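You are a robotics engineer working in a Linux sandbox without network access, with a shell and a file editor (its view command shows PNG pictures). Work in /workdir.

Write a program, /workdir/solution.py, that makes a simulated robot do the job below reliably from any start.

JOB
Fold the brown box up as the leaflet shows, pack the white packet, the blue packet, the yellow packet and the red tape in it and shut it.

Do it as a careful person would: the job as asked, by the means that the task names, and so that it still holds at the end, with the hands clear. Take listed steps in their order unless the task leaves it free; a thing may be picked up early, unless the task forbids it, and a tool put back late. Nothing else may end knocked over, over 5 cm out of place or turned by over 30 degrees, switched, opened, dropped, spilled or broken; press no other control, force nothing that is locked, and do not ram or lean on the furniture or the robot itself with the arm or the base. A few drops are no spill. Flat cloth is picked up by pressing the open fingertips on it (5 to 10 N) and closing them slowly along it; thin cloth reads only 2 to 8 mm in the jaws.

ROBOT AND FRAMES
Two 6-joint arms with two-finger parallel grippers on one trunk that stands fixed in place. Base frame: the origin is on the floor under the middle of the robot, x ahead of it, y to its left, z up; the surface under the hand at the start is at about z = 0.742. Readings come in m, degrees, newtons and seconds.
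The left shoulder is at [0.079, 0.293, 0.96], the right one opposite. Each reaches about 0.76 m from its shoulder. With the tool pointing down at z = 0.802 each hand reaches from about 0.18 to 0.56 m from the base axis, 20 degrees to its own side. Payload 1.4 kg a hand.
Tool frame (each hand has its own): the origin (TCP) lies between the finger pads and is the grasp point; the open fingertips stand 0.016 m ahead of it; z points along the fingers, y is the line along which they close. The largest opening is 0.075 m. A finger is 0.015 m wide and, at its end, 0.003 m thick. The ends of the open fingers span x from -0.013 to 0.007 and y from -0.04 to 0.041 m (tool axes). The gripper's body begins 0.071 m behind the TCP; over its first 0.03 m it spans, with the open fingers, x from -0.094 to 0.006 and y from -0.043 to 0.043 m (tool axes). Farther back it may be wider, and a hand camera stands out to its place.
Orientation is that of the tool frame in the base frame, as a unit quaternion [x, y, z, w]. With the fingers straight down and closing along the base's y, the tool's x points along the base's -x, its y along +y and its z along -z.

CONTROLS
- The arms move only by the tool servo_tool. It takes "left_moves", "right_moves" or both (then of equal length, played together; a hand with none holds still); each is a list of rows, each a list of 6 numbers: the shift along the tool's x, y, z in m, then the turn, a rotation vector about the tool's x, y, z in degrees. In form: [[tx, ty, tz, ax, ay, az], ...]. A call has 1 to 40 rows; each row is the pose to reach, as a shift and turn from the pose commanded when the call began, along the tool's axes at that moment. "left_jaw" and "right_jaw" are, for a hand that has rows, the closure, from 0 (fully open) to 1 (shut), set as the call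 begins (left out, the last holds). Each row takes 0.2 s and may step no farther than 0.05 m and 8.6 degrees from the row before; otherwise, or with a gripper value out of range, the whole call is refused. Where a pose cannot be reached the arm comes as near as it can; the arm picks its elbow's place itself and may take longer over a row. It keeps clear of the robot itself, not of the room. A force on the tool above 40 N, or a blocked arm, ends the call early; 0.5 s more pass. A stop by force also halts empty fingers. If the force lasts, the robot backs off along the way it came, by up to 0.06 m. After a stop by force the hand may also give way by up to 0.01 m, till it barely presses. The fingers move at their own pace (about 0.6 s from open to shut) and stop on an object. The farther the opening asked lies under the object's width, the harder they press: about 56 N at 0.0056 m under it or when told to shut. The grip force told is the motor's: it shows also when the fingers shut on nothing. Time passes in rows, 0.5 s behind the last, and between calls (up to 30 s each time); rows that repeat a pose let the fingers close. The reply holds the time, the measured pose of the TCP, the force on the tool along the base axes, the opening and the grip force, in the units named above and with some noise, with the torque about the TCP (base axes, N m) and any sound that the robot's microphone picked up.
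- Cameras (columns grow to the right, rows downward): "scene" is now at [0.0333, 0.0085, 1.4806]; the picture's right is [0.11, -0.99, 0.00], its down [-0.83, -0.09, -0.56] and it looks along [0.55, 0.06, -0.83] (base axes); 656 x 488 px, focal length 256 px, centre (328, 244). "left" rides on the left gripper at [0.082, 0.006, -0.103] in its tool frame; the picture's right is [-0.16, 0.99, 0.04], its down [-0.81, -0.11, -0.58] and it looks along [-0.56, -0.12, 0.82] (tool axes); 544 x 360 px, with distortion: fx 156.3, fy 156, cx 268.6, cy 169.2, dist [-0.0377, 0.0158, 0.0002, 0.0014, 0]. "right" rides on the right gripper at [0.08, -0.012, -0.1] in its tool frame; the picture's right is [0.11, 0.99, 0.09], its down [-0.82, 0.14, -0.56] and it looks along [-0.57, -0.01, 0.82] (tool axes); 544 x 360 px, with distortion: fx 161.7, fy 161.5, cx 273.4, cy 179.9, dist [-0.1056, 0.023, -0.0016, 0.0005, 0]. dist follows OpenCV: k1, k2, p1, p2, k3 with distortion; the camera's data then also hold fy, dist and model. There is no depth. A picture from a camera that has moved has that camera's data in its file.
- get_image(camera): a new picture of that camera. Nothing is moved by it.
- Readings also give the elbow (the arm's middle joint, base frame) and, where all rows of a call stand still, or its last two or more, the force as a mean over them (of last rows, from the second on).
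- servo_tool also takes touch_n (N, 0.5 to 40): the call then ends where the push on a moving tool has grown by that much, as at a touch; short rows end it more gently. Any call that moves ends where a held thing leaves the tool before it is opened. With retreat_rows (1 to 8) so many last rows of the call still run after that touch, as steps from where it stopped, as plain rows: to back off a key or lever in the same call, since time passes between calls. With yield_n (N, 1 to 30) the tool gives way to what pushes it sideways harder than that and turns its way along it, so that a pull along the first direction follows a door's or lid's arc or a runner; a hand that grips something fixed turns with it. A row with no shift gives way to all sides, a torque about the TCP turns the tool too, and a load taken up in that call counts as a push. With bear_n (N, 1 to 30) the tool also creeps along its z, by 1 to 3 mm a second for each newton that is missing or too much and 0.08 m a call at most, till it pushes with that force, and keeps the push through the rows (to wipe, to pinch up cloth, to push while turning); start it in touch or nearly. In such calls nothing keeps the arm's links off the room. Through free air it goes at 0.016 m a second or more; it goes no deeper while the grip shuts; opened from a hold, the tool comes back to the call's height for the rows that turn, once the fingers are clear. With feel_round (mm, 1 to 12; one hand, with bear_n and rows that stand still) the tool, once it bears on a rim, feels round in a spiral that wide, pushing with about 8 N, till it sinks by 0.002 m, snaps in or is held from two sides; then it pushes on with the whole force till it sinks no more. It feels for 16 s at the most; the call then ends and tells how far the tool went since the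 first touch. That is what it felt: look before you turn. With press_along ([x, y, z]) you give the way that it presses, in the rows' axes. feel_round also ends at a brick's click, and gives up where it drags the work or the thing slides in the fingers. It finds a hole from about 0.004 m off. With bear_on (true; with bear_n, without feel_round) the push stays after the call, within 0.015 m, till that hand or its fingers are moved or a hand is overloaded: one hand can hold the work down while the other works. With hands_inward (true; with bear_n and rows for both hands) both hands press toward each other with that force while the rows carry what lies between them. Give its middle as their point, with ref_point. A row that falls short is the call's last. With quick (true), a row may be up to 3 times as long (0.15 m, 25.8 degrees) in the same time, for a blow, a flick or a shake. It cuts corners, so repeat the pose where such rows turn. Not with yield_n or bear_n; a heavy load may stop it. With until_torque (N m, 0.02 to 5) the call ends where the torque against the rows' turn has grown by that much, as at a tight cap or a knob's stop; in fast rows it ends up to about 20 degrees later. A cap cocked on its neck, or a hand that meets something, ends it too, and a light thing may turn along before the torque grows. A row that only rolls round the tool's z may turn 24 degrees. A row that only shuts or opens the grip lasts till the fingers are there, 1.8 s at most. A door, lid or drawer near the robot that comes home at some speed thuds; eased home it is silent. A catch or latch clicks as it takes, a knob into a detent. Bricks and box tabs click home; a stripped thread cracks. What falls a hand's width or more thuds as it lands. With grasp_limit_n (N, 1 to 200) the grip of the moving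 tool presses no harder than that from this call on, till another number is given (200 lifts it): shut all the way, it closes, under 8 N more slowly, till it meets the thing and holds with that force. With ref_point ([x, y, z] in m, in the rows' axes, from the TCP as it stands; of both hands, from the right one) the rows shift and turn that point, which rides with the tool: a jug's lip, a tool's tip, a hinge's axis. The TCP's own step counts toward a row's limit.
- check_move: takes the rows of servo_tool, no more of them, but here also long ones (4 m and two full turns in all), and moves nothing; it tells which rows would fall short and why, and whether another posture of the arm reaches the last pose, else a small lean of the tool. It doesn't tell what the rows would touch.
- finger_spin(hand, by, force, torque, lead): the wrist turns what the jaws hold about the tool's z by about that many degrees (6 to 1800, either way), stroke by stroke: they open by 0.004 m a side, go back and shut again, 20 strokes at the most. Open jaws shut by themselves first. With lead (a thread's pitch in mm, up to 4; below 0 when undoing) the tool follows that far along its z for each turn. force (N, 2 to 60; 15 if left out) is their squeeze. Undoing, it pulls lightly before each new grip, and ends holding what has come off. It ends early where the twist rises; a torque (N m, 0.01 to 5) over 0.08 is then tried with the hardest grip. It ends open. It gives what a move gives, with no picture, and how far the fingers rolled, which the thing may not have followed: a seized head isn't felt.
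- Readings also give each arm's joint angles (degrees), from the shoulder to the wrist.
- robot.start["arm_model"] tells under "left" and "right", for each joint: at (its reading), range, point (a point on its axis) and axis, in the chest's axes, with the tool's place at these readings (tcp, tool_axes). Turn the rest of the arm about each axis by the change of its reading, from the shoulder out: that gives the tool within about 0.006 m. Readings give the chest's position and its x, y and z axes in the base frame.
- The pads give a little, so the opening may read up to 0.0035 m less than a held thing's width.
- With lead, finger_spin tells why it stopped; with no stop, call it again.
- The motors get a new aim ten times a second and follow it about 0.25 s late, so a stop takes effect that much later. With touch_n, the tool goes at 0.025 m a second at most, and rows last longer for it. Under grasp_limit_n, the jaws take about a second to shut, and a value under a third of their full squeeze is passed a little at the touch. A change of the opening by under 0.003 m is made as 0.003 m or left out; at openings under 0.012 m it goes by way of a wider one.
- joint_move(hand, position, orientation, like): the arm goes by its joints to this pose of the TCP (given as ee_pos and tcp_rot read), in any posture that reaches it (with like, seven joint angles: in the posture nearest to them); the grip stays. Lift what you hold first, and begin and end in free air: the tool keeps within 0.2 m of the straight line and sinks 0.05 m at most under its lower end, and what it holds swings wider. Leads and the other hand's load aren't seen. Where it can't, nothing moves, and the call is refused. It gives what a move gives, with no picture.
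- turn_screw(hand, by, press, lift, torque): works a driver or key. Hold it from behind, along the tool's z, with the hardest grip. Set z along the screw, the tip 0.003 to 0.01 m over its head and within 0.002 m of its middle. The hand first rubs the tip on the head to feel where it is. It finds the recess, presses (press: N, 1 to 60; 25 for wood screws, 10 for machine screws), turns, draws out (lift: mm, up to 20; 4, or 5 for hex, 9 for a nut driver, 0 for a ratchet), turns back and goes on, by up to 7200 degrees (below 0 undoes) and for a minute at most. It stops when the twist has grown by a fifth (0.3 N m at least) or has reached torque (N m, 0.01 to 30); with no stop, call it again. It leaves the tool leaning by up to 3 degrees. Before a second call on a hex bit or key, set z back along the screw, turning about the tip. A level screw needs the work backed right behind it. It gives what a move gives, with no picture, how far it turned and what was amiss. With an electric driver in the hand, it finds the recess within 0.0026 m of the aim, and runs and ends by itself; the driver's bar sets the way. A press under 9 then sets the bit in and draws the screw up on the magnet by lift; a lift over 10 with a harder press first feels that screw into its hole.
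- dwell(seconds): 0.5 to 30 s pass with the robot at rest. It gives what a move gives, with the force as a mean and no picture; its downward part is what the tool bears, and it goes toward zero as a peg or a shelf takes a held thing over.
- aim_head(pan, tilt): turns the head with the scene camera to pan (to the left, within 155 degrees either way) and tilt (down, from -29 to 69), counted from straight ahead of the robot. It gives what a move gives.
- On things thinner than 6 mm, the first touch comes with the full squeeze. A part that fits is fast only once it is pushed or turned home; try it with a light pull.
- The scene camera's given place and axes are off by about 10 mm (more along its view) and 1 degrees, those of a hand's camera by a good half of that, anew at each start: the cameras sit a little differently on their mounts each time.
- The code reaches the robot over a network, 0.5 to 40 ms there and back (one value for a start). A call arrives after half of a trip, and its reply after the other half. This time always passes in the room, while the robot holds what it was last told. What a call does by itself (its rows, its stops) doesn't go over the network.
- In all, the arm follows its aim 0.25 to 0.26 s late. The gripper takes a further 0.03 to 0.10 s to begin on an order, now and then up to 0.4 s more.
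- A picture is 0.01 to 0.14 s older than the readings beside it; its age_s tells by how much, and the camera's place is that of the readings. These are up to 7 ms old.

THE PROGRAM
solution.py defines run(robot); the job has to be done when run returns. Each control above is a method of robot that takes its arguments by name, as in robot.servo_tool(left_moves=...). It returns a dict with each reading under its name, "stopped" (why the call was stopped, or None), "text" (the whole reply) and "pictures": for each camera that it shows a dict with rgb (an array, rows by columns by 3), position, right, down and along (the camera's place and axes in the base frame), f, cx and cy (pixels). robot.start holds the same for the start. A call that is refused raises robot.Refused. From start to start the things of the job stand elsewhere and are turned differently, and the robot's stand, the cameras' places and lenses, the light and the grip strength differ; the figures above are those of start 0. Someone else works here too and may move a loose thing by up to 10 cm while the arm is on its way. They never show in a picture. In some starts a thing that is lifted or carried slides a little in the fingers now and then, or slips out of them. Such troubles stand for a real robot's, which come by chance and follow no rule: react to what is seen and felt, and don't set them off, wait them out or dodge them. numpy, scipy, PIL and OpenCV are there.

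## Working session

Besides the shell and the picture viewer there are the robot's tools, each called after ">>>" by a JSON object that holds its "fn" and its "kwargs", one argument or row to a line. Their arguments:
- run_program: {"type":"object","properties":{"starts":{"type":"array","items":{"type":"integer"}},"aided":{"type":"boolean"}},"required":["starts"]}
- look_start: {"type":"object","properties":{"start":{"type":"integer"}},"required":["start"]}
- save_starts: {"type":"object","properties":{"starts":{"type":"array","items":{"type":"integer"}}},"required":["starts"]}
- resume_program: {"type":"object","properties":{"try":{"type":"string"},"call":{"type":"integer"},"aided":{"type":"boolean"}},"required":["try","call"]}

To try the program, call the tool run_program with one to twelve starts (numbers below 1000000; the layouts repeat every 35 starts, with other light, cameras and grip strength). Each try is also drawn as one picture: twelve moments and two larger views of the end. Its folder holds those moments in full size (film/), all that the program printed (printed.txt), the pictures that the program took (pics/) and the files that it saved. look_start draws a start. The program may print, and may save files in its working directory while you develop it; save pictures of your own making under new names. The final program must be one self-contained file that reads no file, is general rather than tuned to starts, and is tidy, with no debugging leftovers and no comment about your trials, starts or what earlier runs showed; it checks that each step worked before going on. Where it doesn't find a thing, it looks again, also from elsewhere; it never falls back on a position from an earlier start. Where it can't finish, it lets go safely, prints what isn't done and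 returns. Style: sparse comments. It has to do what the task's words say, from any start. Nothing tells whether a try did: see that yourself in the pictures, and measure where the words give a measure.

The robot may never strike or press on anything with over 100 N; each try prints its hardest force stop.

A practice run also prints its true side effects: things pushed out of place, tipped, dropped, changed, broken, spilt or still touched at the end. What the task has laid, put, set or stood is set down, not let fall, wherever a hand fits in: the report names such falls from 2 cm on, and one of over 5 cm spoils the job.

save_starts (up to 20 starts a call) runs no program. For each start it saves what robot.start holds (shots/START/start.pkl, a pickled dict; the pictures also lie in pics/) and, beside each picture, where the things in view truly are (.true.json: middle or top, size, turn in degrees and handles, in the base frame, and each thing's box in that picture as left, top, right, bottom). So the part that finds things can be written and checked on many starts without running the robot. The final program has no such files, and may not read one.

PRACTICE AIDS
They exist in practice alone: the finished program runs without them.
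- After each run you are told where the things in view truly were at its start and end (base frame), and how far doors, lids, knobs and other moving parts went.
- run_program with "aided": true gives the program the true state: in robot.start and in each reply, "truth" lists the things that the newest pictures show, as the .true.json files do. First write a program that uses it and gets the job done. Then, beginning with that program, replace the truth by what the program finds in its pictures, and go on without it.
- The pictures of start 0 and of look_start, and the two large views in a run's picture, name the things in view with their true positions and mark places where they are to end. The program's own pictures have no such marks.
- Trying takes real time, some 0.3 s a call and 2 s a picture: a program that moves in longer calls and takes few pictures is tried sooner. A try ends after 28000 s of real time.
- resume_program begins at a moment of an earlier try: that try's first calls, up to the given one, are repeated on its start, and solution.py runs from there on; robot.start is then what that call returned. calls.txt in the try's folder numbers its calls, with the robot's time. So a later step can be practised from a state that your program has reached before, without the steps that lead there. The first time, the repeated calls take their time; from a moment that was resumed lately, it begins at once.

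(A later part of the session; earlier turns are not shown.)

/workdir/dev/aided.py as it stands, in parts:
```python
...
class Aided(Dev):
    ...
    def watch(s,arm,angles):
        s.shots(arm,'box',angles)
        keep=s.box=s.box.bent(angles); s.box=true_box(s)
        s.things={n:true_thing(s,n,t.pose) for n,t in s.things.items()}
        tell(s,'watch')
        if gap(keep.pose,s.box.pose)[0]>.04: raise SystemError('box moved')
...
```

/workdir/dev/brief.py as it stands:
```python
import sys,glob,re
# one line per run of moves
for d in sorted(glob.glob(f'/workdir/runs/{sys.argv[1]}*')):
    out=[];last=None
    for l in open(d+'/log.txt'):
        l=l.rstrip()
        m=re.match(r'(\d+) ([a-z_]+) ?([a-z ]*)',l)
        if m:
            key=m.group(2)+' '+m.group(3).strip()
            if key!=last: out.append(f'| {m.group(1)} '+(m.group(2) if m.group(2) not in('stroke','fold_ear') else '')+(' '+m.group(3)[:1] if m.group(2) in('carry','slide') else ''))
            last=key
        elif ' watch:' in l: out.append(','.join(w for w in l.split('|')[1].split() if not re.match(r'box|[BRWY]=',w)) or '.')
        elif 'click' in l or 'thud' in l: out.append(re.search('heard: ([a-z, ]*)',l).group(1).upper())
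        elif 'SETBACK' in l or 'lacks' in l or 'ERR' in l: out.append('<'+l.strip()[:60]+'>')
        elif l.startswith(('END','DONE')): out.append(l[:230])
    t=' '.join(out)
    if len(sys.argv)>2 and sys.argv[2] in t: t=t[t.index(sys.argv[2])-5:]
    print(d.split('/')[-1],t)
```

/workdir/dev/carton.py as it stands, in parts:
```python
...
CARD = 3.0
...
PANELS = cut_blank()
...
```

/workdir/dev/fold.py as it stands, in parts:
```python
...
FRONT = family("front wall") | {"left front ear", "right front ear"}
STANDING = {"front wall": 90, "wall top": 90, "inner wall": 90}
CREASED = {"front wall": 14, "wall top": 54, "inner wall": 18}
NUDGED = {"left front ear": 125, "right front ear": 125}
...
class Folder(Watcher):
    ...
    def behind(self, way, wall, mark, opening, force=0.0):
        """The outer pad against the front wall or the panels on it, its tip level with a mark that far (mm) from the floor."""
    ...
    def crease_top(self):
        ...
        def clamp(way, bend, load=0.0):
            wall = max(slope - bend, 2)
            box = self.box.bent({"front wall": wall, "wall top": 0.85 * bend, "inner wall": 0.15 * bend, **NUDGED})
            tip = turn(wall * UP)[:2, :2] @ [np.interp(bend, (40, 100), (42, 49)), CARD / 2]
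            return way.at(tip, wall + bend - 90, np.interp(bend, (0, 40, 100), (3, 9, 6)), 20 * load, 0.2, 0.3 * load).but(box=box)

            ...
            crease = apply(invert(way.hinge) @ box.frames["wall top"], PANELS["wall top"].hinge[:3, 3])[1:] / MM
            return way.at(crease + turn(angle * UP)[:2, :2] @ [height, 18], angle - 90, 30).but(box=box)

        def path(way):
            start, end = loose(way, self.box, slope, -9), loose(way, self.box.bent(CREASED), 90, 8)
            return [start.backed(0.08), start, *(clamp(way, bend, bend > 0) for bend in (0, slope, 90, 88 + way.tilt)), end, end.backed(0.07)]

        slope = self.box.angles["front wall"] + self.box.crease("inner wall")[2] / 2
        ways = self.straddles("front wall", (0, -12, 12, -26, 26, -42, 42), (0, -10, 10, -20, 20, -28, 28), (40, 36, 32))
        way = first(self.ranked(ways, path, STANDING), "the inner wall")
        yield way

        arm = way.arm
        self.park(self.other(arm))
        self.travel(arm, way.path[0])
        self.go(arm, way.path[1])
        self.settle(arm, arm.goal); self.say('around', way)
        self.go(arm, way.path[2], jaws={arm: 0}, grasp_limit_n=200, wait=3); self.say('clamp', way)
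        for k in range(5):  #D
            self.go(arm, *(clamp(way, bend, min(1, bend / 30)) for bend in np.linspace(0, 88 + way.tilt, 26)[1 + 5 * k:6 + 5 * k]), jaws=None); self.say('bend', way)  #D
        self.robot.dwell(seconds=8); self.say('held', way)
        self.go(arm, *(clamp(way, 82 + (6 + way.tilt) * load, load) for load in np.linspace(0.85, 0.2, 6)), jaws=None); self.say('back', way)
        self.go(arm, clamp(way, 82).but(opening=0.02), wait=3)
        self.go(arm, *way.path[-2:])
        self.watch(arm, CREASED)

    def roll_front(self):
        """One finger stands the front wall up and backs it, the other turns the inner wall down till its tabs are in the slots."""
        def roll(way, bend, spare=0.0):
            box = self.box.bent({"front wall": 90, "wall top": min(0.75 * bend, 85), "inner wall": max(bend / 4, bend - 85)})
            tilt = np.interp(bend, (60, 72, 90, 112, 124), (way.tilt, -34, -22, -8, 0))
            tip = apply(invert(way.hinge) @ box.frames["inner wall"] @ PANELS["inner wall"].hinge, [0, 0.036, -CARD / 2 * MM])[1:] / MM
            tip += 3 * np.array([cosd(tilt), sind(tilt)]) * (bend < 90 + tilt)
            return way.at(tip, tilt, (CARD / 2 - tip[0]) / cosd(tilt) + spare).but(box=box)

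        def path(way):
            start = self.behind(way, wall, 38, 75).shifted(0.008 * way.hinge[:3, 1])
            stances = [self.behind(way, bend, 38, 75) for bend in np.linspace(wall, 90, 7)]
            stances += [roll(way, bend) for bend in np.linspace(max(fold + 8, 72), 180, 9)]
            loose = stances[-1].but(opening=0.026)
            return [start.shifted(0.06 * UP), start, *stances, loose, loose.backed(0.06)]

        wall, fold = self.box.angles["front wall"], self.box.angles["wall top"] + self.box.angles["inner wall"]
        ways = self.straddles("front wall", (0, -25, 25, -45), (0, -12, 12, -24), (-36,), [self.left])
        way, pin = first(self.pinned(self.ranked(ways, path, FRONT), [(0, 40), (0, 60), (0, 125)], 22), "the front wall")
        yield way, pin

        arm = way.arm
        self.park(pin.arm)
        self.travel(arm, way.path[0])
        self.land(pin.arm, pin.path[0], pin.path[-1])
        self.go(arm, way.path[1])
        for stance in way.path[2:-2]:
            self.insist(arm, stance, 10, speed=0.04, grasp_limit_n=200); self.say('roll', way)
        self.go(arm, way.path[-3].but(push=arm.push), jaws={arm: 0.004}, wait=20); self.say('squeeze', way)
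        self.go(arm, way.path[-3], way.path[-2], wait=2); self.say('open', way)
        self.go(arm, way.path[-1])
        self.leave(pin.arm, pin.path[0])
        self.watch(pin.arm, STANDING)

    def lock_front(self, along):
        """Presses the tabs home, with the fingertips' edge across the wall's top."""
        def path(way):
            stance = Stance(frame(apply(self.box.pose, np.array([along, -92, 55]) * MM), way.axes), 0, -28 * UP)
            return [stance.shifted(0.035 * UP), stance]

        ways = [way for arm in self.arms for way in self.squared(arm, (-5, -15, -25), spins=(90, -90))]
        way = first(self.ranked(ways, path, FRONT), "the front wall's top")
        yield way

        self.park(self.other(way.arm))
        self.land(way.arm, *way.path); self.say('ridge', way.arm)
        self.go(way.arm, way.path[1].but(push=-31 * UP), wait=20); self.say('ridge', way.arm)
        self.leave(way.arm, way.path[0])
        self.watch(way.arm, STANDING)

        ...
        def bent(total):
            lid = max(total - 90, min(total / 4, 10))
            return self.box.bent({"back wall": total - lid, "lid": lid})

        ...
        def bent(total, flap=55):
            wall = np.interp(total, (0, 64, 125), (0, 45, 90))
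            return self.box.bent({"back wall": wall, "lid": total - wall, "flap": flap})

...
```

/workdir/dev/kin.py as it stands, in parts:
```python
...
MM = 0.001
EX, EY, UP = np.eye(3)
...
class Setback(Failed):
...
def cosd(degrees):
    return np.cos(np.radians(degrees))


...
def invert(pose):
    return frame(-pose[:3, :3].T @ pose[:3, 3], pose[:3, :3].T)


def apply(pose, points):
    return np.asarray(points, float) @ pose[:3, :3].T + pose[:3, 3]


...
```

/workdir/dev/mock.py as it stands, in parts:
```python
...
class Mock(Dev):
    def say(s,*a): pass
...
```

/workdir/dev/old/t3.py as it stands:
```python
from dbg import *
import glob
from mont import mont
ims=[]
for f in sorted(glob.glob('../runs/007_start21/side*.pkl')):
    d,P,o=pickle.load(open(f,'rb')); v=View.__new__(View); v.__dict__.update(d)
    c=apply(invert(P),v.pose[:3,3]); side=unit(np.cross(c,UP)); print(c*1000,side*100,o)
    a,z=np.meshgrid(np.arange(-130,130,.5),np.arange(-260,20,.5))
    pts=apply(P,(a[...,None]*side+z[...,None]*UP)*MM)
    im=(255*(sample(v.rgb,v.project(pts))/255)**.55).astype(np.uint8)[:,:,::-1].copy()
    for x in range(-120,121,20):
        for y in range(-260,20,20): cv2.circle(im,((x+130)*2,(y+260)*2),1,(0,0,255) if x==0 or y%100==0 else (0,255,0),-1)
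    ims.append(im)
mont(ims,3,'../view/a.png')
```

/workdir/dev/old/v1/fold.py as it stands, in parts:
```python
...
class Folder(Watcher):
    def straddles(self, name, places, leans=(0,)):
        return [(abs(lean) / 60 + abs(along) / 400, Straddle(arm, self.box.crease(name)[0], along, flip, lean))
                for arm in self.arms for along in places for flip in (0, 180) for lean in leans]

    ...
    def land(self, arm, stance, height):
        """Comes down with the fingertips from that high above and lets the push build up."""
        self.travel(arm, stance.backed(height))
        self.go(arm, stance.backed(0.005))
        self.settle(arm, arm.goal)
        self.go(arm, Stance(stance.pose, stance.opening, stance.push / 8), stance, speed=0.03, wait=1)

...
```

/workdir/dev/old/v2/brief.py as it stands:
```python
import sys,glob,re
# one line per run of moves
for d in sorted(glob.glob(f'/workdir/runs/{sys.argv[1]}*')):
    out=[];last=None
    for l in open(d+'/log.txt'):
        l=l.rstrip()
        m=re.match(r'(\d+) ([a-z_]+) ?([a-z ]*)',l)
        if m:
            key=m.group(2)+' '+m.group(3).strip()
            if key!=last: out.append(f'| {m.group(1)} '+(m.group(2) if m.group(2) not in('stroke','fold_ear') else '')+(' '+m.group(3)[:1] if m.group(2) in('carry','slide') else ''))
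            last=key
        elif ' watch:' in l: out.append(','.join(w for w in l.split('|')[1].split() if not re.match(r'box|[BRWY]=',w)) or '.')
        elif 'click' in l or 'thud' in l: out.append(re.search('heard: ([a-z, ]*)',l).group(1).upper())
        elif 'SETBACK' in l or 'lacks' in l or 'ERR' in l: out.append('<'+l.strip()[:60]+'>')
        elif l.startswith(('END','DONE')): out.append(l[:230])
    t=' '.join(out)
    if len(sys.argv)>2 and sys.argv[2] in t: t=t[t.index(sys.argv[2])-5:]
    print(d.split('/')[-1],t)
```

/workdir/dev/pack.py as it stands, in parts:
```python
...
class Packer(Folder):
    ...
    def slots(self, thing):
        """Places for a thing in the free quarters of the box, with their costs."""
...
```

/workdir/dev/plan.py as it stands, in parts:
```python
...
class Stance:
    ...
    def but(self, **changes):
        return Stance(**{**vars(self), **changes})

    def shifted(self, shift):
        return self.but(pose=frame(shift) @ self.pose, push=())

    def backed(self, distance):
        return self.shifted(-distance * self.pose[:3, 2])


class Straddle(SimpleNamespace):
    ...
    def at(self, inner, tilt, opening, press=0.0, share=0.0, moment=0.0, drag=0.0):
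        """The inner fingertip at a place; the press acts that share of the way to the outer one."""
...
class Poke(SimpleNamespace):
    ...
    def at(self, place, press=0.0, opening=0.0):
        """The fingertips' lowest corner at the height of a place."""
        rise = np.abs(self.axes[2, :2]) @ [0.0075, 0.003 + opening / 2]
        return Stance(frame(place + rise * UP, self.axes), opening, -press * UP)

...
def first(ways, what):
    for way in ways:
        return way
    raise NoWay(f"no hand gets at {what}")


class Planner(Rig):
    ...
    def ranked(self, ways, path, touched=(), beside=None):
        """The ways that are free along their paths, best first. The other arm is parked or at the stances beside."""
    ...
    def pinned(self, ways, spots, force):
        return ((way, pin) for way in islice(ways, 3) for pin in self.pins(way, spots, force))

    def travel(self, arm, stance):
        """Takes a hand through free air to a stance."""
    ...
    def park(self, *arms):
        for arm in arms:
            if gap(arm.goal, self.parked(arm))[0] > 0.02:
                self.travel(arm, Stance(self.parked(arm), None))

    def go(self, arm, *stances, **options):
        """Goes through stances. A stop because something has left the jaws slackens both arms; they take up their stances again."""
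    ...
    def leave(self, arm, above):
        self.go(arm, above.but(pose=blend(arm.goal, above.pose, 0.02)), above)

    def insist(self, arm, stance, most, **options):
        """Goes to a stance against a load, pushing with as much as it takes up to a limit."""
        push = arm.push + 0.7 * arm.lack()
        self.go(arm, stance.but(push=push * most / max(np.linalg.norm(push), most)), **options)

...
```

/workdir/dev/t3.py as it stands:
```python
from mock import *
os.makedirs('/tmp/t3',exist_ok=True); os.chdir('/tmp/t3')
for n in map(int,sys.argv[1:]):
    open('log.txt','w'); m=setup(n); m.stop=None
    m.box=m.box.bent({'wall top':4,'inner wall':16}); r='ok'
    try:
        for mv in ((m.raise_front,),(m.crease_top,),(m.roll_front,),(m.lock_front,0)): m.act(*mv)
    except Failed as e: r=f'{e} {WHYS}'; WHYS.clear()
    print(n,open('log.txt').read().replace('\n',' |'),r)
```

>>> {"fn": "run_program", "kwargs": {
  "starts": [3,39,88,94],
  "aided": true
}}

```text
start 3: the program ran to its end; ended at 365 s after 190 calls; force stops 0; side effects: none; picture: runs/088_start3/film.png
truly, at the start (base frame, m): brown box middle [0.469, -0.127, 0.742], turned -176.0 degrees; white packet middle [0.376, 0.218, 0.751], turned -180.0 degrees; brown box inside top [0.469, -0.128, 0.743], turned -176.0 degrees; blue packet middle [0.542, 0.135, 0.751], turned 23.0 degrees; yellow packet middle [0.396, 0.14, 0.75], turned -135.0 degrees; red tape middle [0.661, 0.154, 0.75], turned 43.0 degrees; polishing case middle [0.212, 0.519, 0.777], turned -85.0 degrees; brown box right side middle [0.352, -0.136, 0.742], turned to 0.0 degrees (shut 90.0, open 0.0); brown box right front ear middle [0.343, -0.014, 0.742], turned to -0.0 degrees (shut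 90.0, open 0.0); white polish bar middle [0.388, 0.516, 0.752], turned -83.0 degrees; brown polish bar middle [0.403, 0.465, 0.752], turned -88.0 degrees; brown box right back ear middle [0.361, -0.257, 0.742], turned to 0.0 degrees (shut 90.0, open 0.0); oil bottle middle [0.438, 0.39, 0.778], turned -39.0 degrees; green polish bar middle [0.415, 0.577, 0.752], turned -74.0 degrees; large buffing wheel middle [0.244, 0.276, 0.747], turned -90.0 degrees; small buffing wheel middle [0.36, 0.302, 0.747], turned -87.0 degrees
truly, at the end (base frame, m): brown box middle [0.442, 0.132, 0.766], turned -169.0 degrees; white packet middle [0.376, 0.218, 0.751], turned 180.0 degrees; brown box inside top [0.442, 0.13, 0.767], turned -169.0 degrees; blue packet middle [0.542, 0.136, 0.751], turned 23.0 degrees; yellow packet middle [0.396, 0.14, 0.75], turned -135.0 degrees; red tape middle [0.661, 0.154, 0.75], turned 43.0 degrees; brown box back wall middle [0.464, 0.013, 0.751], turned to 5.4 degrees (shut 90.0, open 0.0); brown box lid middle [0.486, -0.102, 0.748], turned to 1.0 degrees (shut 90.0, open 0.0); brown box right lid wing middle [0.382, -0.125, 0.744], turned to 1.5 degrees (shut 90.0, open 0.0); brown box right back ear middle [0.349, -0.008, 0.748], turned to 5.9 degrees (shut 90.0, open 0.0); brown box left lid wing middle [0.592, -0.086, 0.752], turned to 1.1 degrees (shut 90.0, open 0.0); brown box left back ear middle [0.579, 0.035, 0.757], turned to 5.9 degrees (shut 90.0, open 0.0); brown box lid flap middle [0.507, -0.213, 0.745], turned to 0.4 degrees (shut 90.0, open 0.0); brown box right side middle [0.327, 0.11, 0.761], turned to -0.3 degrees (shut 90.0, open 0.0); brown box left side middle [0.557, 0.153, 0.771], turned to 1.0 degrees (shut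 90.0, open 0.0); polishing case middle [0.212, 0.519, 0.777], turned -85.0 degrees
truly, parts that move: brown box right side turns from 90 (shut) to 0 (open) degrees: 0 at the start, -0.3 to 0.3 on the way, -0.3 at the end; brown box right front ear turns from 90 (shut) to 0 (open) degrees: -0 at the start, -0 to 0.4 on the way, 0.4 at the end; brown box right back ear turns from 90 (shut) to 0 (open) degrees: 0 at the start, 0 to 18.7 on the way, 5.9 at the end; brown box front wall turns from 90 (shut) to 0 (open) degrees: -0 at the start, -0.1 to 78 on the way, 31 at the end; brown box wall top turns from 90 (shut) to 0 (open) degrees: -0 at the start, -0 to 108.4 on the way, 33.8 at the end; brown box back wall turns from 90 (shut) to 0 (open) degrees: -0 at the start, -0.6 to 19.9 on the way, 5.4 at the end; brown box inner wall turns from 90 (shut) to 0 (open) degrees: 0 at the start, -0.1 to 79.7 on the way, 45.1 at the end; brown box right lid wing turns from 90 (shut) to 0 (open) degrees: 0 at the start, 0 to 1.5 on the way, 1.5 at the end

start 39: the program ran to its end; ended at 358 s after 179 calls; force stops 0; side effects: polish kit leaflet was pushed out of place; kit box front is still touched; kit box roll is still touched; kit box inner is still touched; picture: runs/088_start39/film.png
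truly, at the start (base frame, m): brown box middle [0.393, -0.143, 0.75], turned 168.0 degrees; white packet middle [0.421, 0.098, 0.76], turned -165.0 degrees; brown box inside top [0.392, -0.144, 0.752], turned 168.0 degrees; blue packet middle [0.313, 0.122, 0.759], turned 141.0 degrees; yellow packet middle [0.442, 0.166, 0.759], turned -8.0 degrees; red tape middle [0.593, 0.143, 0.758], turned 104.0 degrees; brown box right side middle [0.278, -0.118, 0.75], turned to 0.0 degrees (shut 90.0, open 0.0); brown box right front ear middle [0.304, 0.002, 0.75], turned to -0.0 degrees (shut 90.0, open 0.0); large buffing wheel middle [0.254, 0.286, 0.756], turned -91.0 degrees; small buffing wheel middle [0.328, 0.301, 0.756], turned -99.0 degrees; knurled nut middle [0.405, 0.284, 0.756], turned 139.0 degrees; brown box right back ear middle [0.253, -0.237, 0.75], turned to 0.0 degrees (shut 90.0, open 0.0); brown box front wall middle [0.418, -0.023, 0.75], turned to -0.0 degrees (shut 90.0, open 0.0); brown box inner wall middle [0.43, 0.033, 0.75], turned to 0.0 degrees (shut 90.0, open 0.0); oil bottle middle [0.404, 0.349, 0.787], turned -82.0 degrees; medium buffing wheel middle [0.152, 0.288, 0.756], turned -84.0 degrees
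truly, at the end (base frame, m): brown box middle [0.291, 0.507, 0.946], turned -126.0 degrees; white packet middle [0.421, 0.099, 0.76], turned -165.0 degrees; brown box inside top [0.293, 0.506, 0.947], turned -126.0 degrees; blue packet middle [0.313, 0.122, 0.759], turned 141.0 degrees; yellow packet middle [0.442, 0.166, 0.759], turned -8.0 degrees; red tape middle [0.593, 0.143, 0.758], turned 104.0 degrees; brown box front wall middle [0.217, 0.562, 1.024], turned to 24.0 degrees (shut 90.0, open 0.0); brown box wall top middle [0.207, 0.57, 1.049], turned to 25.3 degrees (shut 90.0, open 0.0); brown box inner wall middle [0.226, 0.556, 1.06], turned to 78.6 degrees (shut 90.0, open 0.0); brown box right front ear middle [0.142, 0.472, 1.019], turned to 0.4 degrees (shut 90.0, open 0.0); brown box right side middle [0.223, 0.412, 0.948], turned to 0.0 degrees (shut 90.0, open 0.0); brown box left front ear middle [0.279, 0.661, 1.016], turned to 0.3 degrees (shut 90.0, open 0.0); brown box left side middle [0.36, 0.602, 0.945], turned to 1.3 degrees (shut 90.0, open 0.0); brown box back wall middle [0.373, 0.447, 0.878], turned to 5.6 degrees (shut 90.0, open 0.0); brown box right back ear middle [0.304, 0.352, 0.881], turned to 6.8 degrees (shut 90.0, open 0.0); polishing case middle [0.243, 0.525, 0.786], turned -91.0 degrees
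truly, parts that move: brown box right side turns from 90 (shut) to 0 (open) degrees: 0 at the start, 0 to 0.1 on the way, 0 at the end; brown box right front ear turns from 90 (shut) to 0 (open) degrees: -0 at the start, -0 to 0.4 on the way, 0.4 at the end; brown box right back ear turns from 90 (shut) to 0 (open) degrees: 0 at the start, 0 to 21 on the way, 6.8 at the end; brown box front wall turns from 90 (shut) to 0 (open) degrees: -0 at the start, -0.1 to 71.2 on the way, 24 at the end; brown box inner wall turns from 90 (shut) to 0 (open) degrees: 0 at the start, 0 to 79.5 on the way, 78.6 at the end; brown box wall top turns from 90 (shut) to 0 (open) degrees: -0 at the start, -0 to 109 on the way, 25.3 at the end; brown box back wall turns from 90 (shut) to 0 (open) degrees: -0 at the start, -0.2 to 22.2 on the way, 5.6 at the end; brown box right lid wing turns from 90 (shut) to 0 (open) degrees: 0 at the start, 0 to 0 on the way, 0 at the end

start 88: the program ran to its end; ended at 267 s after 140 calls; force stops 0; side effects: kit box front is still touched; kit box roll is still touched; kit box inner is still touched; kit box flap is still touched; picture: runs/088_start88/film.png
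truly, at the start (base frame, m): brown box middle [0.468, -0.077, 0.744], turned 167.0 degrees; white packet middle [0.606, 0.258, 0.754], turned -155.0 degrees; brown box inside top [0.467, -0.079, 0.746], turned 167.0 degrees; blue packet middle [0.535, 0.242, 0.753], turned -81.0 degrees; yellow packet middle [0.387, 0.157, 0.753], turned -120.0 degrees; red tape middle [0.392, 0.252, 0.752], turned 152.0 degrees; brown box right side middle [0.353, -0.052, 0.744], turned to 0.0 degrees (shut 90.0, open 0.0); brown box right front ear middle [0.38, 0.067, 0.744], turned to -0.0 degrees (shut 90.0, open 0.0); brown box right back ear middle [0.327, -0.171, 0.744], turned to 0.0 degrees (shut 90.0, open 0.0); large buffing wheel middle [0.296, 0.362, 0.75], turned -66.0 degrees; medium buffing wheel middle [0.197, 0.373, 0.75], turned -64.0 degrees; small buffing wheel middle [0.406, 0.37, 0.75], turned -92.0 degrees; brown box front wall middle [0.494, 0.042, 0.744], turned to -0.0 degrees (shut 90.0, open 0.0); brown box wall top middle [0.5, 0.07, 0.744], turned to -0.0 degrees (shut 90.0, open 0.0); brown box back wall middle [0.441, -0.197, 0.744], turned to -0.0 degrees (shut 90.0, open 0.0); brown box inner wall middle [0.507, 0.098, 0.744], turned to -0.0 degrees (shut 90.0, open 0.0)
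truly, at the end (base frame, m): brown box middle [0.415, -0.071, 0.777], turned 98.0 degrees; white packet middle [0.606, 0.258, 0.754], turned -155.0 degrees; brown box inside top [0.412, -0.071, 0.778], turned 98.0 degrees; blue packet middle [0.535, 0.242, 0.753], turned -81.0 degrees; yellow packet middle [0.387, 0.157, 0.753], turned -120.0 degrees; red tape middle [0.392, 0.252, 0.752], turned 152.0 degrees; brown box wall top middle [0.486, -0.055, 0.858], turned to 2.6 degrees (shut 90.0, open 0.0); brown box front wall middle [0.496, -0.056, 0.831], turned to 92.3 degrees (shut 90.0, open 0.0); brown box inner wall middle [0.475, -0.055, 0.884], turned to -0.1 degrees (shut 90.0, open 0.0); brown box right front ear middle [0.513, 0.063, 0.808], turned to 0.7 degrees (shut 90.0, open 0.0); brown box right side middle [0.398, 0.045, 0.771], turned to 2.7 degrees (shut 90.0, open 0.0); brown box left front ear middle [0.545, -0.168, 0.823], turned to 0.5 degrees (shut 90.0, open 0.0); brown box left side middle [0.43, -0.187, 0.785], turned to 0.9 degrees (shut 90.0, open 0.0); brown box back wall middle [0.3, -0.089, 0.739], turned to -2.9 degrees (shut 90.0, open 0.0); brown box right back ear middle [0.283, 0.026, 0.736], turned to 5.0 degrees (shut 90.0, open 0.0); brown box left back ear middle [0.315, -0.205, 0.751], turned to 5.5 degrees (shut 90.0, open 0.0)
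truly, parts that move: brown box right side turns from 90 (shut) to 0 (open) degrees: 0 at the start, 0 to 5.3 on the way, 2.7 at the end; brown box right front ear turns from 90 (shut) to 0 (open) degrees: -0 at the start, -0 to 0.7 on the way, 0.7 at the end; brown box right back ear turns from 90 (shut) to 0 (open) degrees: 0 at the start, 0 to 19.4 on the way, 5 at the end; brown box front wall turns from 90 (shut) to 0 (open) degrees: -0 at the start, -0.1 to 115.7 on the way, 92.3 at the end; brown box wall top turns from 90 (shut) to 0 (open) degrees: -0 at the start, -4.4 to 107.4 on the way, 2.6 at the end; brown box back wall turns from 90 (shut) to 0 (open) degrees: -0 at the start, -12.8 to 20.6 on the way, -2.9 at the end; brown box inner wall turns from 90 (shut) to 0 (open) degrees: -0 at the start, -2.3 to 82 on the way, -0.1 at the end; brown box right lid wing turns from 90 (shut) to 0 (open) degrees: 0 at the start, 0 to 0 on the way, 0 at the end

start 94: the program ran to its end; ended at 273 s after 134 calls; force stops 0; side effects: kit box front is still touched; kit box roll is still touched; kit box inner is still touched; picture: runs/088_start94/film.png
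truly, at the start (base frame, m): brown box middle [0.419, -0.126, 0.746], turned 179.0 degrees; white packet middle [0.44, 0.168, 0.756], turned 125.0 degrees; brown box inside top [0.419, -0.128, 0.748], turned 179.0 degrees; blue packet middle [0.275, 0.188, 0.755], turned 6.0 degrees; yellow packet middle [0.469, 0.25, 0.755], turned 62.0 degrees; red tape middle [0.628, 0.15, 0.754], turned -126.0 degrees; knurled nut middle [0.343, 0.303, 0.752], turned 78.0 degrees; small buffing wheel middle [0.287, 0.347, 0.752], turned -100.0 degrees; brown box right front ear middle [0.304, -0.001, 0.746], turned to -0.0 degrees (shut 90.0, open 0.0); large buffing wheel middle [0.212, 0.338, 0.752], turned -70.0 degrees; brown box right side middle [0.302, -0.124, 0.746], turned to 0.0 degrees (shut 90.0, open 0.0); oil bottle middle [0.414, 0.395, 0.783], turned -102.0 degrees; brown box front wall middle [0.421, -0.004, 0.746], turned to -0.0 degrees (shut 90.0, open 0.0); brown box wall top middle [0.422, 0.025, 0.746], turned to -0.0 degrees (shut 90.0, open 0.0); brown box inner wall middle [0.423, 0.053, 0.746], turned to 0.0 degrees (shut 90.0, open 0.0); brown polish bar middle [0.376, 0.464, 0.757], turned -75.0 degrees
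truly, at the end (base frame, m): brown box middle [0.255, 0.467, 0.944], turned -126.0 degrees; white packet middle [0.44, 0.168, 0.756], turned 125.0 degrees; brown box inside top [0.257, 0.466, 0.945], turned -126.0 degrees; blue packet middle [0.275, 0.188, 0.755], turned 6.0 degrees; red tape middle [0.629, 0.152, 0.754], turned -127.0 degrees; brown box front wall middle [0.192, 0.534, 1.022], turned to 25.4 degrees (shut 90.0, open 0.0); brown box wall top middle [0.186, 0.546, 1.047], turned to 24.9 degrees (shut 90.0, open 0.0); brown box inner wall middle [0.207, 0.534, 1.057], turned to 78.6 degrees (shut 90.0, open 0.0); brown box right front ear middle [0.118, 0.446, 1.042], turned to 0.3 degrees (shut 90.0, open 0.0); brown box left front ear middle [0.251, 0.63, 0.989], turned to 0.1 degrees (shut 90.0, open 0.0); brown box right side middle [0.188, 0.374, 0.971], turned to 0.0 degrees (shut 90.0, open 0.0); brown box left side middle [0.322, 0.559, 0.918], turned to 1.3 degrees (shut 90.0, open 0.0); brown box back wall middle [0.327, 0.395, 0.877], turned to 7.7 degrees (shut 90.0, open 0.0); brown box right back ear middle [0.26, 0.303, 0.904], turned to 6.6 degrees (shut 90.0, open 0.0); brown box left back ear middle [0.393, 0.488, 0.851], turned to 6.7 degrees (shut 90.0, open 0.0); polishing case middle [0.17, 0.578, 0.782], turned -86.0 degrees
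truly, parts that move: brown box right front ear turns from 90 (shut) to 0 (open) degrees: -0 at the start, -0 to 0.3 on the way, 0.3 at the end; brown box right side turns from 90 (shut) to 0 (open) degrees: 0 at the start, 0 to 0 on the way, 0 at the end; brown box front wall turns from 90 (shut) to 0 (open) degrees: -0 at the start, -0.1 to 71.7 on the way, 25.4 at the end; brown box wall top turns from 90 (shut) to 0 (open) degrees: -0 at the start, -0 to 107.5 on the way, 24.9 at the end; brown box inner wall turns from 90 (shut) to 0 (open) degrees: 0 at the start, -0.1 to 79.6 on the way, 78.6 at the end; brown box right back ear turns from 90 (shut) to 0 (open) degrees: 0 at the start, 0 to 20.3 on the way, 6.6 at the end; brown box right lid wing turns from 90 (shut) to 0 (open) degrees: 0 at the start, 0 to 0 on the way, 0 at the end; brown box lid flap turns from 90 (shut) to 0 (open) degrees: 0 at the start, 0 to 0 on the way, -0 at the end
```

```bash
cd /workdir; python3 dev/brief.py 088 | cut -c1-300; for s in 88 94; do echo == $s; sed -n '/crease_top/,$p' runs/088_start$s/log.txt | cut -c1-120; done
```

```text
088_start3 | 38  in=10,top=0 . in=16,top=0 . . . | 108 raise_front fw=39,in=18,top=1 | 134 crease_top fw=10,top=63 | 150 roll_front LBe=6,RBe=6,bw=10,fw=37,in=79,lid=5,top=33 | 179 lock_front LBe=6,RBe=6,bw=5,lid=1 END 190 SystemError('box moved') {} [('guarded', 1729), ('f', 1744), ('act', 1536), (
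088_start39 | 39  . in=11,top=0 in=18,top=0 in=22,top=0 | 99 raise_front fw=39,in=23,top=1 | 125 crease_top fw=10,top=63 | 141 roll_front RBe=7,bw=12,fw=37,lid=5,top=27 | 168 lock_front . END 179 SystemError('box moved') {} [('guarded', 1729), ('f', 1744), ('act', 1536), ('lock_front', 1236), ('watc
088_start88 | 38  in=11,top=0 in=19,top=0 | 62 raise_front fw=40,in=20,top=1 | 86 crease_top RBe=0,fw=10,in=12,top=62 | 100 roll_front LBe=6,RBe=6,bw=11,fw=38,lid=5,top=32 | 129 lock_front Rs=3,bw=-3,fw=92,in=0,top=3 END 140 SystemError('box moved') {} [('guarded', 1729), ('f', 1744), ('act', 1536),
088_start94 | 36  in=10,top=0 in=19,top=0 | 62 raise_front fw=39,in=21,top=1 | 84 crease_top fw=10,in=10,top=62 | 98 roll_front RBe=8,bw=12,fw=38,in=79,lid=6,top=29 | 125 lock_front . END 134 SystemError('box moved') {} [('guarded', 1729), ('f', 1744), ('act', 1536), ('lock_front', 1236), ('watch', 
== 88
86 crease_top l(0,0,-20,40)1.0
  89 around 21,40,44,21: l 0,-129,30 e1,1,-0 F1,-1,1 o29.9 |
  90 clamp 27,36,29,34: l -1,-125,35 e-1,1,1 F-1,-0,-1 o2.5 | box470,-80/169 bw=1 fw=48 in=3
  91 bend 38,27,41,25: l -1,-136,26 e-1,3,8 F2,-0,20 o4.1 | box470,-78/169 LBe=1 RBe=1 bw=0 fw=36 in=4 top=14
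  92 bend 42,10,48,5: l 0,-142,7 e0,3,5 F0,-3,19 o7.6 | fw=7 in=6 top=46
  93 bend 43,6,52,4: l 0,-144,5 e0,3,-0 F2,-2,19 o9.7 | fw=2 top=78
  94 bend 48,6,50,6: l -0,-145,6 e-0,2,-1 F2,-1,20 o2.3 | box470,-80/169 LBe=0 fw=0 in=8 top=96
  95 bend 47,7,49,9: l -1,-145,8 e-1,1,1 F1,-3,22 o2.8 | in=23 top=107
  96 held 47,7,49,9: l -1,-145,8 e-1,1,1 F1,-3,22 o2.8 | in=22
  97 back 52,7,54,7: l -1,-149,7 e-1,-2,1 F1,1,5 o2.3 | in=11 top=84
  100 watch: | box468,-86/169 RBe=0 fw=10 in=12 top=62
100 roll_front l(0,0,-12,-36)1.0 r(15,0,0)1.0
  109 roll -13,49,47,5: l -1,-113,27 e-1,1,1 F2,-2,-0 o74.5 | box469,-88/169 fw=13 in=13
  110 roll -15,52,45,9: l -1,-112,30 e-1,-3,-4 F-1,-1,-0 o74.5 | fw=16
  111 roll -19,62,42,19: l -1,-108,41 e-1,-6,-2 F-1,-2,-2 o74.5 | LBe=1 RBe=1 bw=1 fw=25
  112 roll -27,70,34,28: l -1,-100,49 e-1,-7,-2 F0,-1,-1 o74.5 | fw=38
  113 roll -41,78,20,34: l -0,-86,56 e-0,-0,-0 F-2,-2,-1 o74.7 | box469,-88/169/T4 LBe=4 RBe=4 bw=4 fw=45
  114 roll -47,78,14,35: l 1,-80,57 e1,-3,-3 F-1,-3,-1 o74.7 | box469,-88/169/T6 LBe=5 RBe=5 bw=6
  115 roll -55,80,6,37: l -0,-72,59 e-0,-4,-2 F2,-4,0 o74.7 | box469,-89/169/T8 LBe=8 RBe=8 bw=8 fw=44
  116 roll -43,66,4,41: l 0,-77,54 e0,1,3 F-1,-2,1 o52.9 | box469,-89/169/T10 LBe=10 RBe=10 bw=10 fw=47 in=25 top=56
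  117 roll -45,54,4,37: l 1,-76,46 e1,1,-0 F6,-5,1 o52.0 | box469,-89/169/T9 LBe=8 RBe=8 bw=9 fw=57 in=38 top=43
  118 roll -46,47,5,36: l 1,-76,41 e1,1,1 F7,-7,0 o51.7 | fw=63 in=41
  119 roll -46,38,6,35: l 1,-77,37 e1,1,1 F5,-7,1 o51.3 | box469,-89/169/T8 bw=8 fw=70 in=45 top=41
  120 roll -38,28,9,29: l 1,-82,29 e1,-2,-2 F6,-6,1 o47.6 | box469,-88/169/T6 LBe=6 RBe=6 bw=6 fw=72 in=81 top=10
  121 roll -36,21,12,22: l 0,-84,21 e0,-2,-4 F-4,-0,-0 o47.6 | box469,-88/169/T4 LBe=4 RBe=4 bw=4 in=82 top=11
  122 roll -36,21,12,22: l 1,-84,22 e1,1,0 F-1,-3,-0 o47.6 |
  123 roll -34,20,13,20: l 0,-86,20 e0,3,1 F-2,-0,1 o47.6 | LBe=3 RBe=3
  124 roll -31,18,17,18: l 0,-90,18 e0,4,1 F-3,-1,-1 o47.6 | box469,-88/169/T3 bw=3 fw=67 top=16
  126 open -23,18,25,19: l -0,-97,18 e-0,-4,1 F-0,-1,-0 o47.6 | box469,-88/169/T4 LBe=4 RBe=4 bw=4 fw=58 top=25
  129 watch: | box460,-91/171/T17 LBe=6 RBe=6 bw=11 fw=38 lid=5 top=32
129 lock_front 0 l(-5,15,90)1.0
  # 131 servo_tool stopped in row 16 (left hand): the held thing left the tool; the commanded pose is now the measured o
  137 ridge: l -19,-68,44 e-19,24,-11 F-2,5,20 o4.1 | box414,-71/98/T5 Ls=1 RBe=5 RFe=1 Rs=5 bw=-13 fw=114 in=0 top=-1
  138 ridge: l -20,-67,43 e-20,25,-12 F-3,5,22 o4.6 | box415,-72/98/T4 Rs=4 bw=-12 fw=116 in=1 top=-4
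  140 watch: | box415,-71/98/T18 Rs=3 bw=-3 fw=92 in=0 top=3
END 140 SystemError('box moved') {} [('guarded', 1729), ('f', 1744), ('act', 1536), ('lock_front', 1236), ('watch', 1719
== 94
84 crease_top l(-12,0,-28,36)0.9
  87 around 22,39,44,20: l 12,-130,29 e1,-0,-1 F0,-1,1 o29.6 |
  88 clamp 27,37,28,36: l 11,-124,37 e-1,2,2 F-1,-0,-1 o2.3 | box420,-133/179 RBe=1 bw=1 fw=47 in=2
  89 bend 36,31,38,29: l 12,-134,30 e0,5,11 F5,-3,23 o2.9 | box419,-129/179 LBe=1 bw=0 fw=41 top=7
  90 bend 43,15,48,11: l 14,-142,13 e2,3,10 F3,-4,22 o6.9 | fw=18 in=6 top=32
  91 bend 44,9,55,6: l 13,-146,7 e1,1,1 F2,-3,21 o10.7 | fw=3 top=76
  92 bend 49,9,51,9: l 14,-147,9 e2,1,2 F-1,-0,22 o2.3 | box419,-132/179 fw=0 in=8 top=94
  93 bend 48,9,50,10: l 14,-146,10 e2,-0,2 F1,-4,22 o2.7 | in=19 top=107
  94 held 48,9,50,10: l 14,-146,10 e2,-0,2 F1,-4,22 o2.7 | top=108
  95 back 49,8,51,8: l 13,-147,8 e1,1,1 F0,-1,4 o2.3 | in=9 top=84
  98 watch: | box419,-137/179 fw=10 in=10 top=62
98 roll_front l(0,0,-12,-36)1.0 r(15,0,0)1.0
  105 roll -13,49,48,5: l 0,-114,27 e0,1,0 F1,-1,0 o75.0 | box421,-138/179 fw=13 in=12 top=63
  106 roll -16,53,45,9: l -0,-111,31 e-0,-3,-3 F1,-1,-2 o75.0 | fw=15
  107 roll -19,60,42,17: l -0,-108,38 e-0,-6,-4 F-3,-1,-2 o75.0 | fw=24
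  108 roll -27,68,34,25: l 0,-100,46 e0,-7,-5 F0,-3,0 o75.0 | bw=1 fw=36
  109 roll -40,76,21,33: l 1,-87,54 e1,-2,-2 F1,-1,-1 o75.0 | box421,-139/179/T4 LBe=4 RBe=4 bw=4 fw=42
  110 roll -50,83,11,39: l 1,-77,61 e1,-0,2 F1,-3,0 o75.0 | box421,-139/179/T8 LBe=8 RBe=8 bw=8
  111 roll -56,80,5,36: l 0,-71,58 e0,-3,-2 F2,-4,-1 o75.0 | box421,-140/179/T9 bw=9 fw=43
  112 roll -45,67,0,42: l -0,-74,54 e-0,3,3 F1,-4,-0 o51.7 | box421,-140/179/T12 LBe=11 RBe=11 bw=12 fw=44 in=24 top=55
  113 roll -39,54,7,38: l -0,-81,46 e-0,-4,-1 F2,-4,-0 o49.6 | in=54 top=36
  114 roll -36,44,10,35: l 0,-84,40 e0,-7,-1 F1,-6,1 o47.0 | box421,-140/179/T11 LBe=10 RBe=10 bw=11 fw=50 in=76 top=18
  115 roll -37,37,10,34: l 1,-83,36 e1,-5,-1 F6,-10,1 o46.8 | box421,-140/179/T10 LBe=9 RBe=9 bw=10 fw=60 in=79 top=14
  116 roll -39,31,7,31: l 1,-81,31 e1,-1,0 F8,-9,1 o46.8 | box421,-139/179/T8 LBe=8 RBe=8 bw=8 fw=70 top=9
  117 roll -39,25,8,25: l 0,-81,25 e0,1,-0 F-1,-4,0 o46.8 | box421,-139/179/T6 LBe=6 RBe=6 bw=6 fw=71
  118 roll -37,21,9,20: l 0,-82,20 e0,3,-1 F-3,-2,0 o46.8 | box421,-139/179/T5 LBe=5 RBe=5 bw=5 fw=72 in=80
  119 roll -36,19,10,18: l 0,-83,19 e0,6,0 F-3,1,-0 o46.6 | LBe=4 RBe=4 bw=4 fw=71 top=10
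  120 roll -32,19,14,17: l -0,-88,18 e-0,6,1 F-4,1,1 o46.6 | bw=5 fw=66 top=14
  122 open -29,18,17,17: l -2,-91,18 e-2,3,0 F-2,2,0 o46.6 | LBe=5 RBe=5 fw=63 top=18
  125 watch: | box413,-141/180/T19 RBe=8 bw=12 fw=38 in=79 lid=6 top=29
125 lock_front 0 r(-5,0,-90)1.0
  131 ridge: r 30,-79,3 e30,13,-52 F-3,-2,11 | box255,467/-126/T38 LBe=7 Ls=1 R=629,152,754/-127 RBe=7 Y=469,250,755/63 
  132 ridge: r 31,-80,3 e31,12,-52 F-2,-1,13 |
  134 watch: |
END 134 SystemError('box moved') {} [('guarded', 1729), ('f', 1744), ('act', 1536), ('lock_front', 1236), ('watch', 1719
```

```bash
cd /workdir/dev
python3 - <<'EOF'
s=open('fold.py').read()
a=s.index('    def roll_front(self):'); b=s.index('    def lock_front')
new='''    def roll_front(self):
        """One finger stands the front wall up and backs it, the other turns the inner wall down till its tabs are in the slots."""
        def roll(way, bend):
            top = min(0.85 * bend, 90)
            box = self.box.bent({"front wall": 90, "wall top": top, "inner wall": bend - top})
            tip = apply(invert(way.hinge) @ box.frames["inner wall"] @ PANELS["inner wall"].hinge, [0, 0.037, -CARD / 2 * MM])[1:] / MM
            tilt = -np.degrees(np.arctan2(max(tip[1] - 44, 0), CARD / 2 - tip[0]))
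            return way.at(tip, tilt, (CARD / 2 - tip[0]) / cosd(tilt)).but(box=box)

        def path(way):
            start = self.behind(way, wall, 44, 75).shifted(0.008 * way.hinge[:3, 1])
            stances = [self.behind(way, bend, 44, 75) for bend in np.linspace(wall, 90, 7)]
            stances += [roll(way, bend) for bend in np.linspace(52, 180, 11)]
            loose = stances[-1].but(opening=0.03)
            return [start.shifted(0.06 * way.hinge[:3, 1] + 0.06 * UP), start, *stances, loose, loose.backed(0.06)]

        wall = self.box.angles["front wall"]
        ways = self.straddles("front wall", (0, -25, 25, -45), (0, -12, 12, -24), (-44,), [self.left])
        way, pin = first(self.pinned(self.ranked(ways, path, FRONT), list(product((0, 35), (0, 20))), 24), "the front wall")
        yield way, pin

        arm = way.arm
        self.park(pin.arm)
        self.travel(arm, way.path[0])
        self.land(pin.arm, pin.path[0], pin.path[-1])
        self.go(arm, way.path[1])
        for stance in way.path[2:-2]:
            self.insist(arm, stance, 10, speed=0.04, grasp_limit_n=200); self.say('roll', way)
            if arm.opening > stance.opening + 0.012:
                raise Setback("the inner wall jams")
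        self.go(arm, way.path[-3].but(push=arm.push), jaws={arm: 0.004}, wait=10); self.say('squeezed', way)
        self.go(arm, way.path[-2].but(opening=arm.opening + 0.02), wait=3); self.say('open', way)
        self.go(arm, way.path[-1], jaws=None)
        self.leave(pin.arm, pin.path[0])
        self.park(arm)
        self.watch(pin.arm, STANDING)

'''
s=s[:a]+new+s[b:]
s=s.replace("(0, -10, 10, -20, 20, -28, 28), (40, 36, 32))","(0, -10, 10, -20, 20, -28, 28), (14,))").replace("for bend in (0, slope, 90, 88 + way.tilt)","for bend in (0, slope, 80, 88 + way.tilt)")
s=s.replace("clamp(way, 82 + (6 + way.tilt) * load, load)","clamp(way, 70 + (18 + way.tilt) * load, load)").replace("clamp(way, 82).but","clamp(way, 75).but").replace("self.box.bent(CREASED), 90, 8)","self.box.bent(CREASED), 77, 8)")
s=s.replace('''{"front wall": 14, "wall top": 54, "inner wall": 18}''','''{"front wall": 10, "wall top": 56, "inner wall": 11}''')
open('fold.py','w').write(s)
EOF
OMP_NUM_THREADS=1 python3 t3.py 3 4 18 24 1 5 8 21
```

```text
3 0 raise_front l(0,0,0,-36)1.0 r(15,0,0)1.0 |0 crease_top l(-12,0,-10,14)1.0 |0 roll_front l(-25,0,-12,-44)1.0 r(15,-45,20)1.0 |0 lock_front 0 r(-5,0,-90)1.0 | ok
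4 0 raise_front l(25,0,0,-36)0.3 r(15,-45,0)1.0 |0 crease_top l(-26,0,0,14)1.0 |0 roll_front l(0,0,-12,-44)1.0 r(15,-45,20)1.0 |0 lock_front 0 r(-5,0,-90)1.0 | ok
18 0 raise_front l(-25,0,0,-36)1.0 r(15,-45,0)1.0 |0 crease_top l(-42,0,0,14)1.0 |0 roll_front l(0,0,-12,-44)1.0 r(15,-45,20)1.0 |0 lock_front 0 l(-5,15,90)1.0 | ok
24 0 raise_front l(0,0,0,-36)1.0 r(15,-45,0)1.0 |0 crease_top l(-12,0,0,14)1.0 |0 roll_front l(-45,0,0,-44)1.0 r(15,-45,20)1.0 |0 lock_front 0 r(-5,0,-90)1.0 | ok
1 0 raise_front l(0,0,0,-36)1.0 r(15,-45,0)1.0 |0 crease_top l(-12,0,0,14)1.0 |0 roll_front l(-25,0,0,-44)1.0 r(30,-45,0)1.0 |0 lock_front 0 l(-5,0,90)1.0 | ok
5 0 raise_front l(0,0,0,-36)0.8 r(15,-45,0)1.0 |0 crease_top l(-12,0,0,14)1.0 |0 roll_front l(-25,0,0,-44)1.0 r(30,-45,0)1.0 |0 lock_front 0 l(-5,0,-90)1.0 | ok
8 0 raise_front l(0,0,0,-36)1.0 r(15,-45,0)1.0 |0 crease_top l(-12,0,-10,14)1.0 |0 roll_front l(-25,0,-12,-44)1.0 r(15,-45,20)1.0 |0 lock_front 0 l(-5,15,90)1.0 | ok
21 0 raise_front l(-25,0,0,-36)1.0 r(15,-45,0)1.0 |0 crease_top l(0,0,0,14)1.0 |0 roll_front l(0,0,0,-44)1.0 r(15,-45,20)1.0 |0 lock_front 0 l(-5,0,90)1.0 | ok
```

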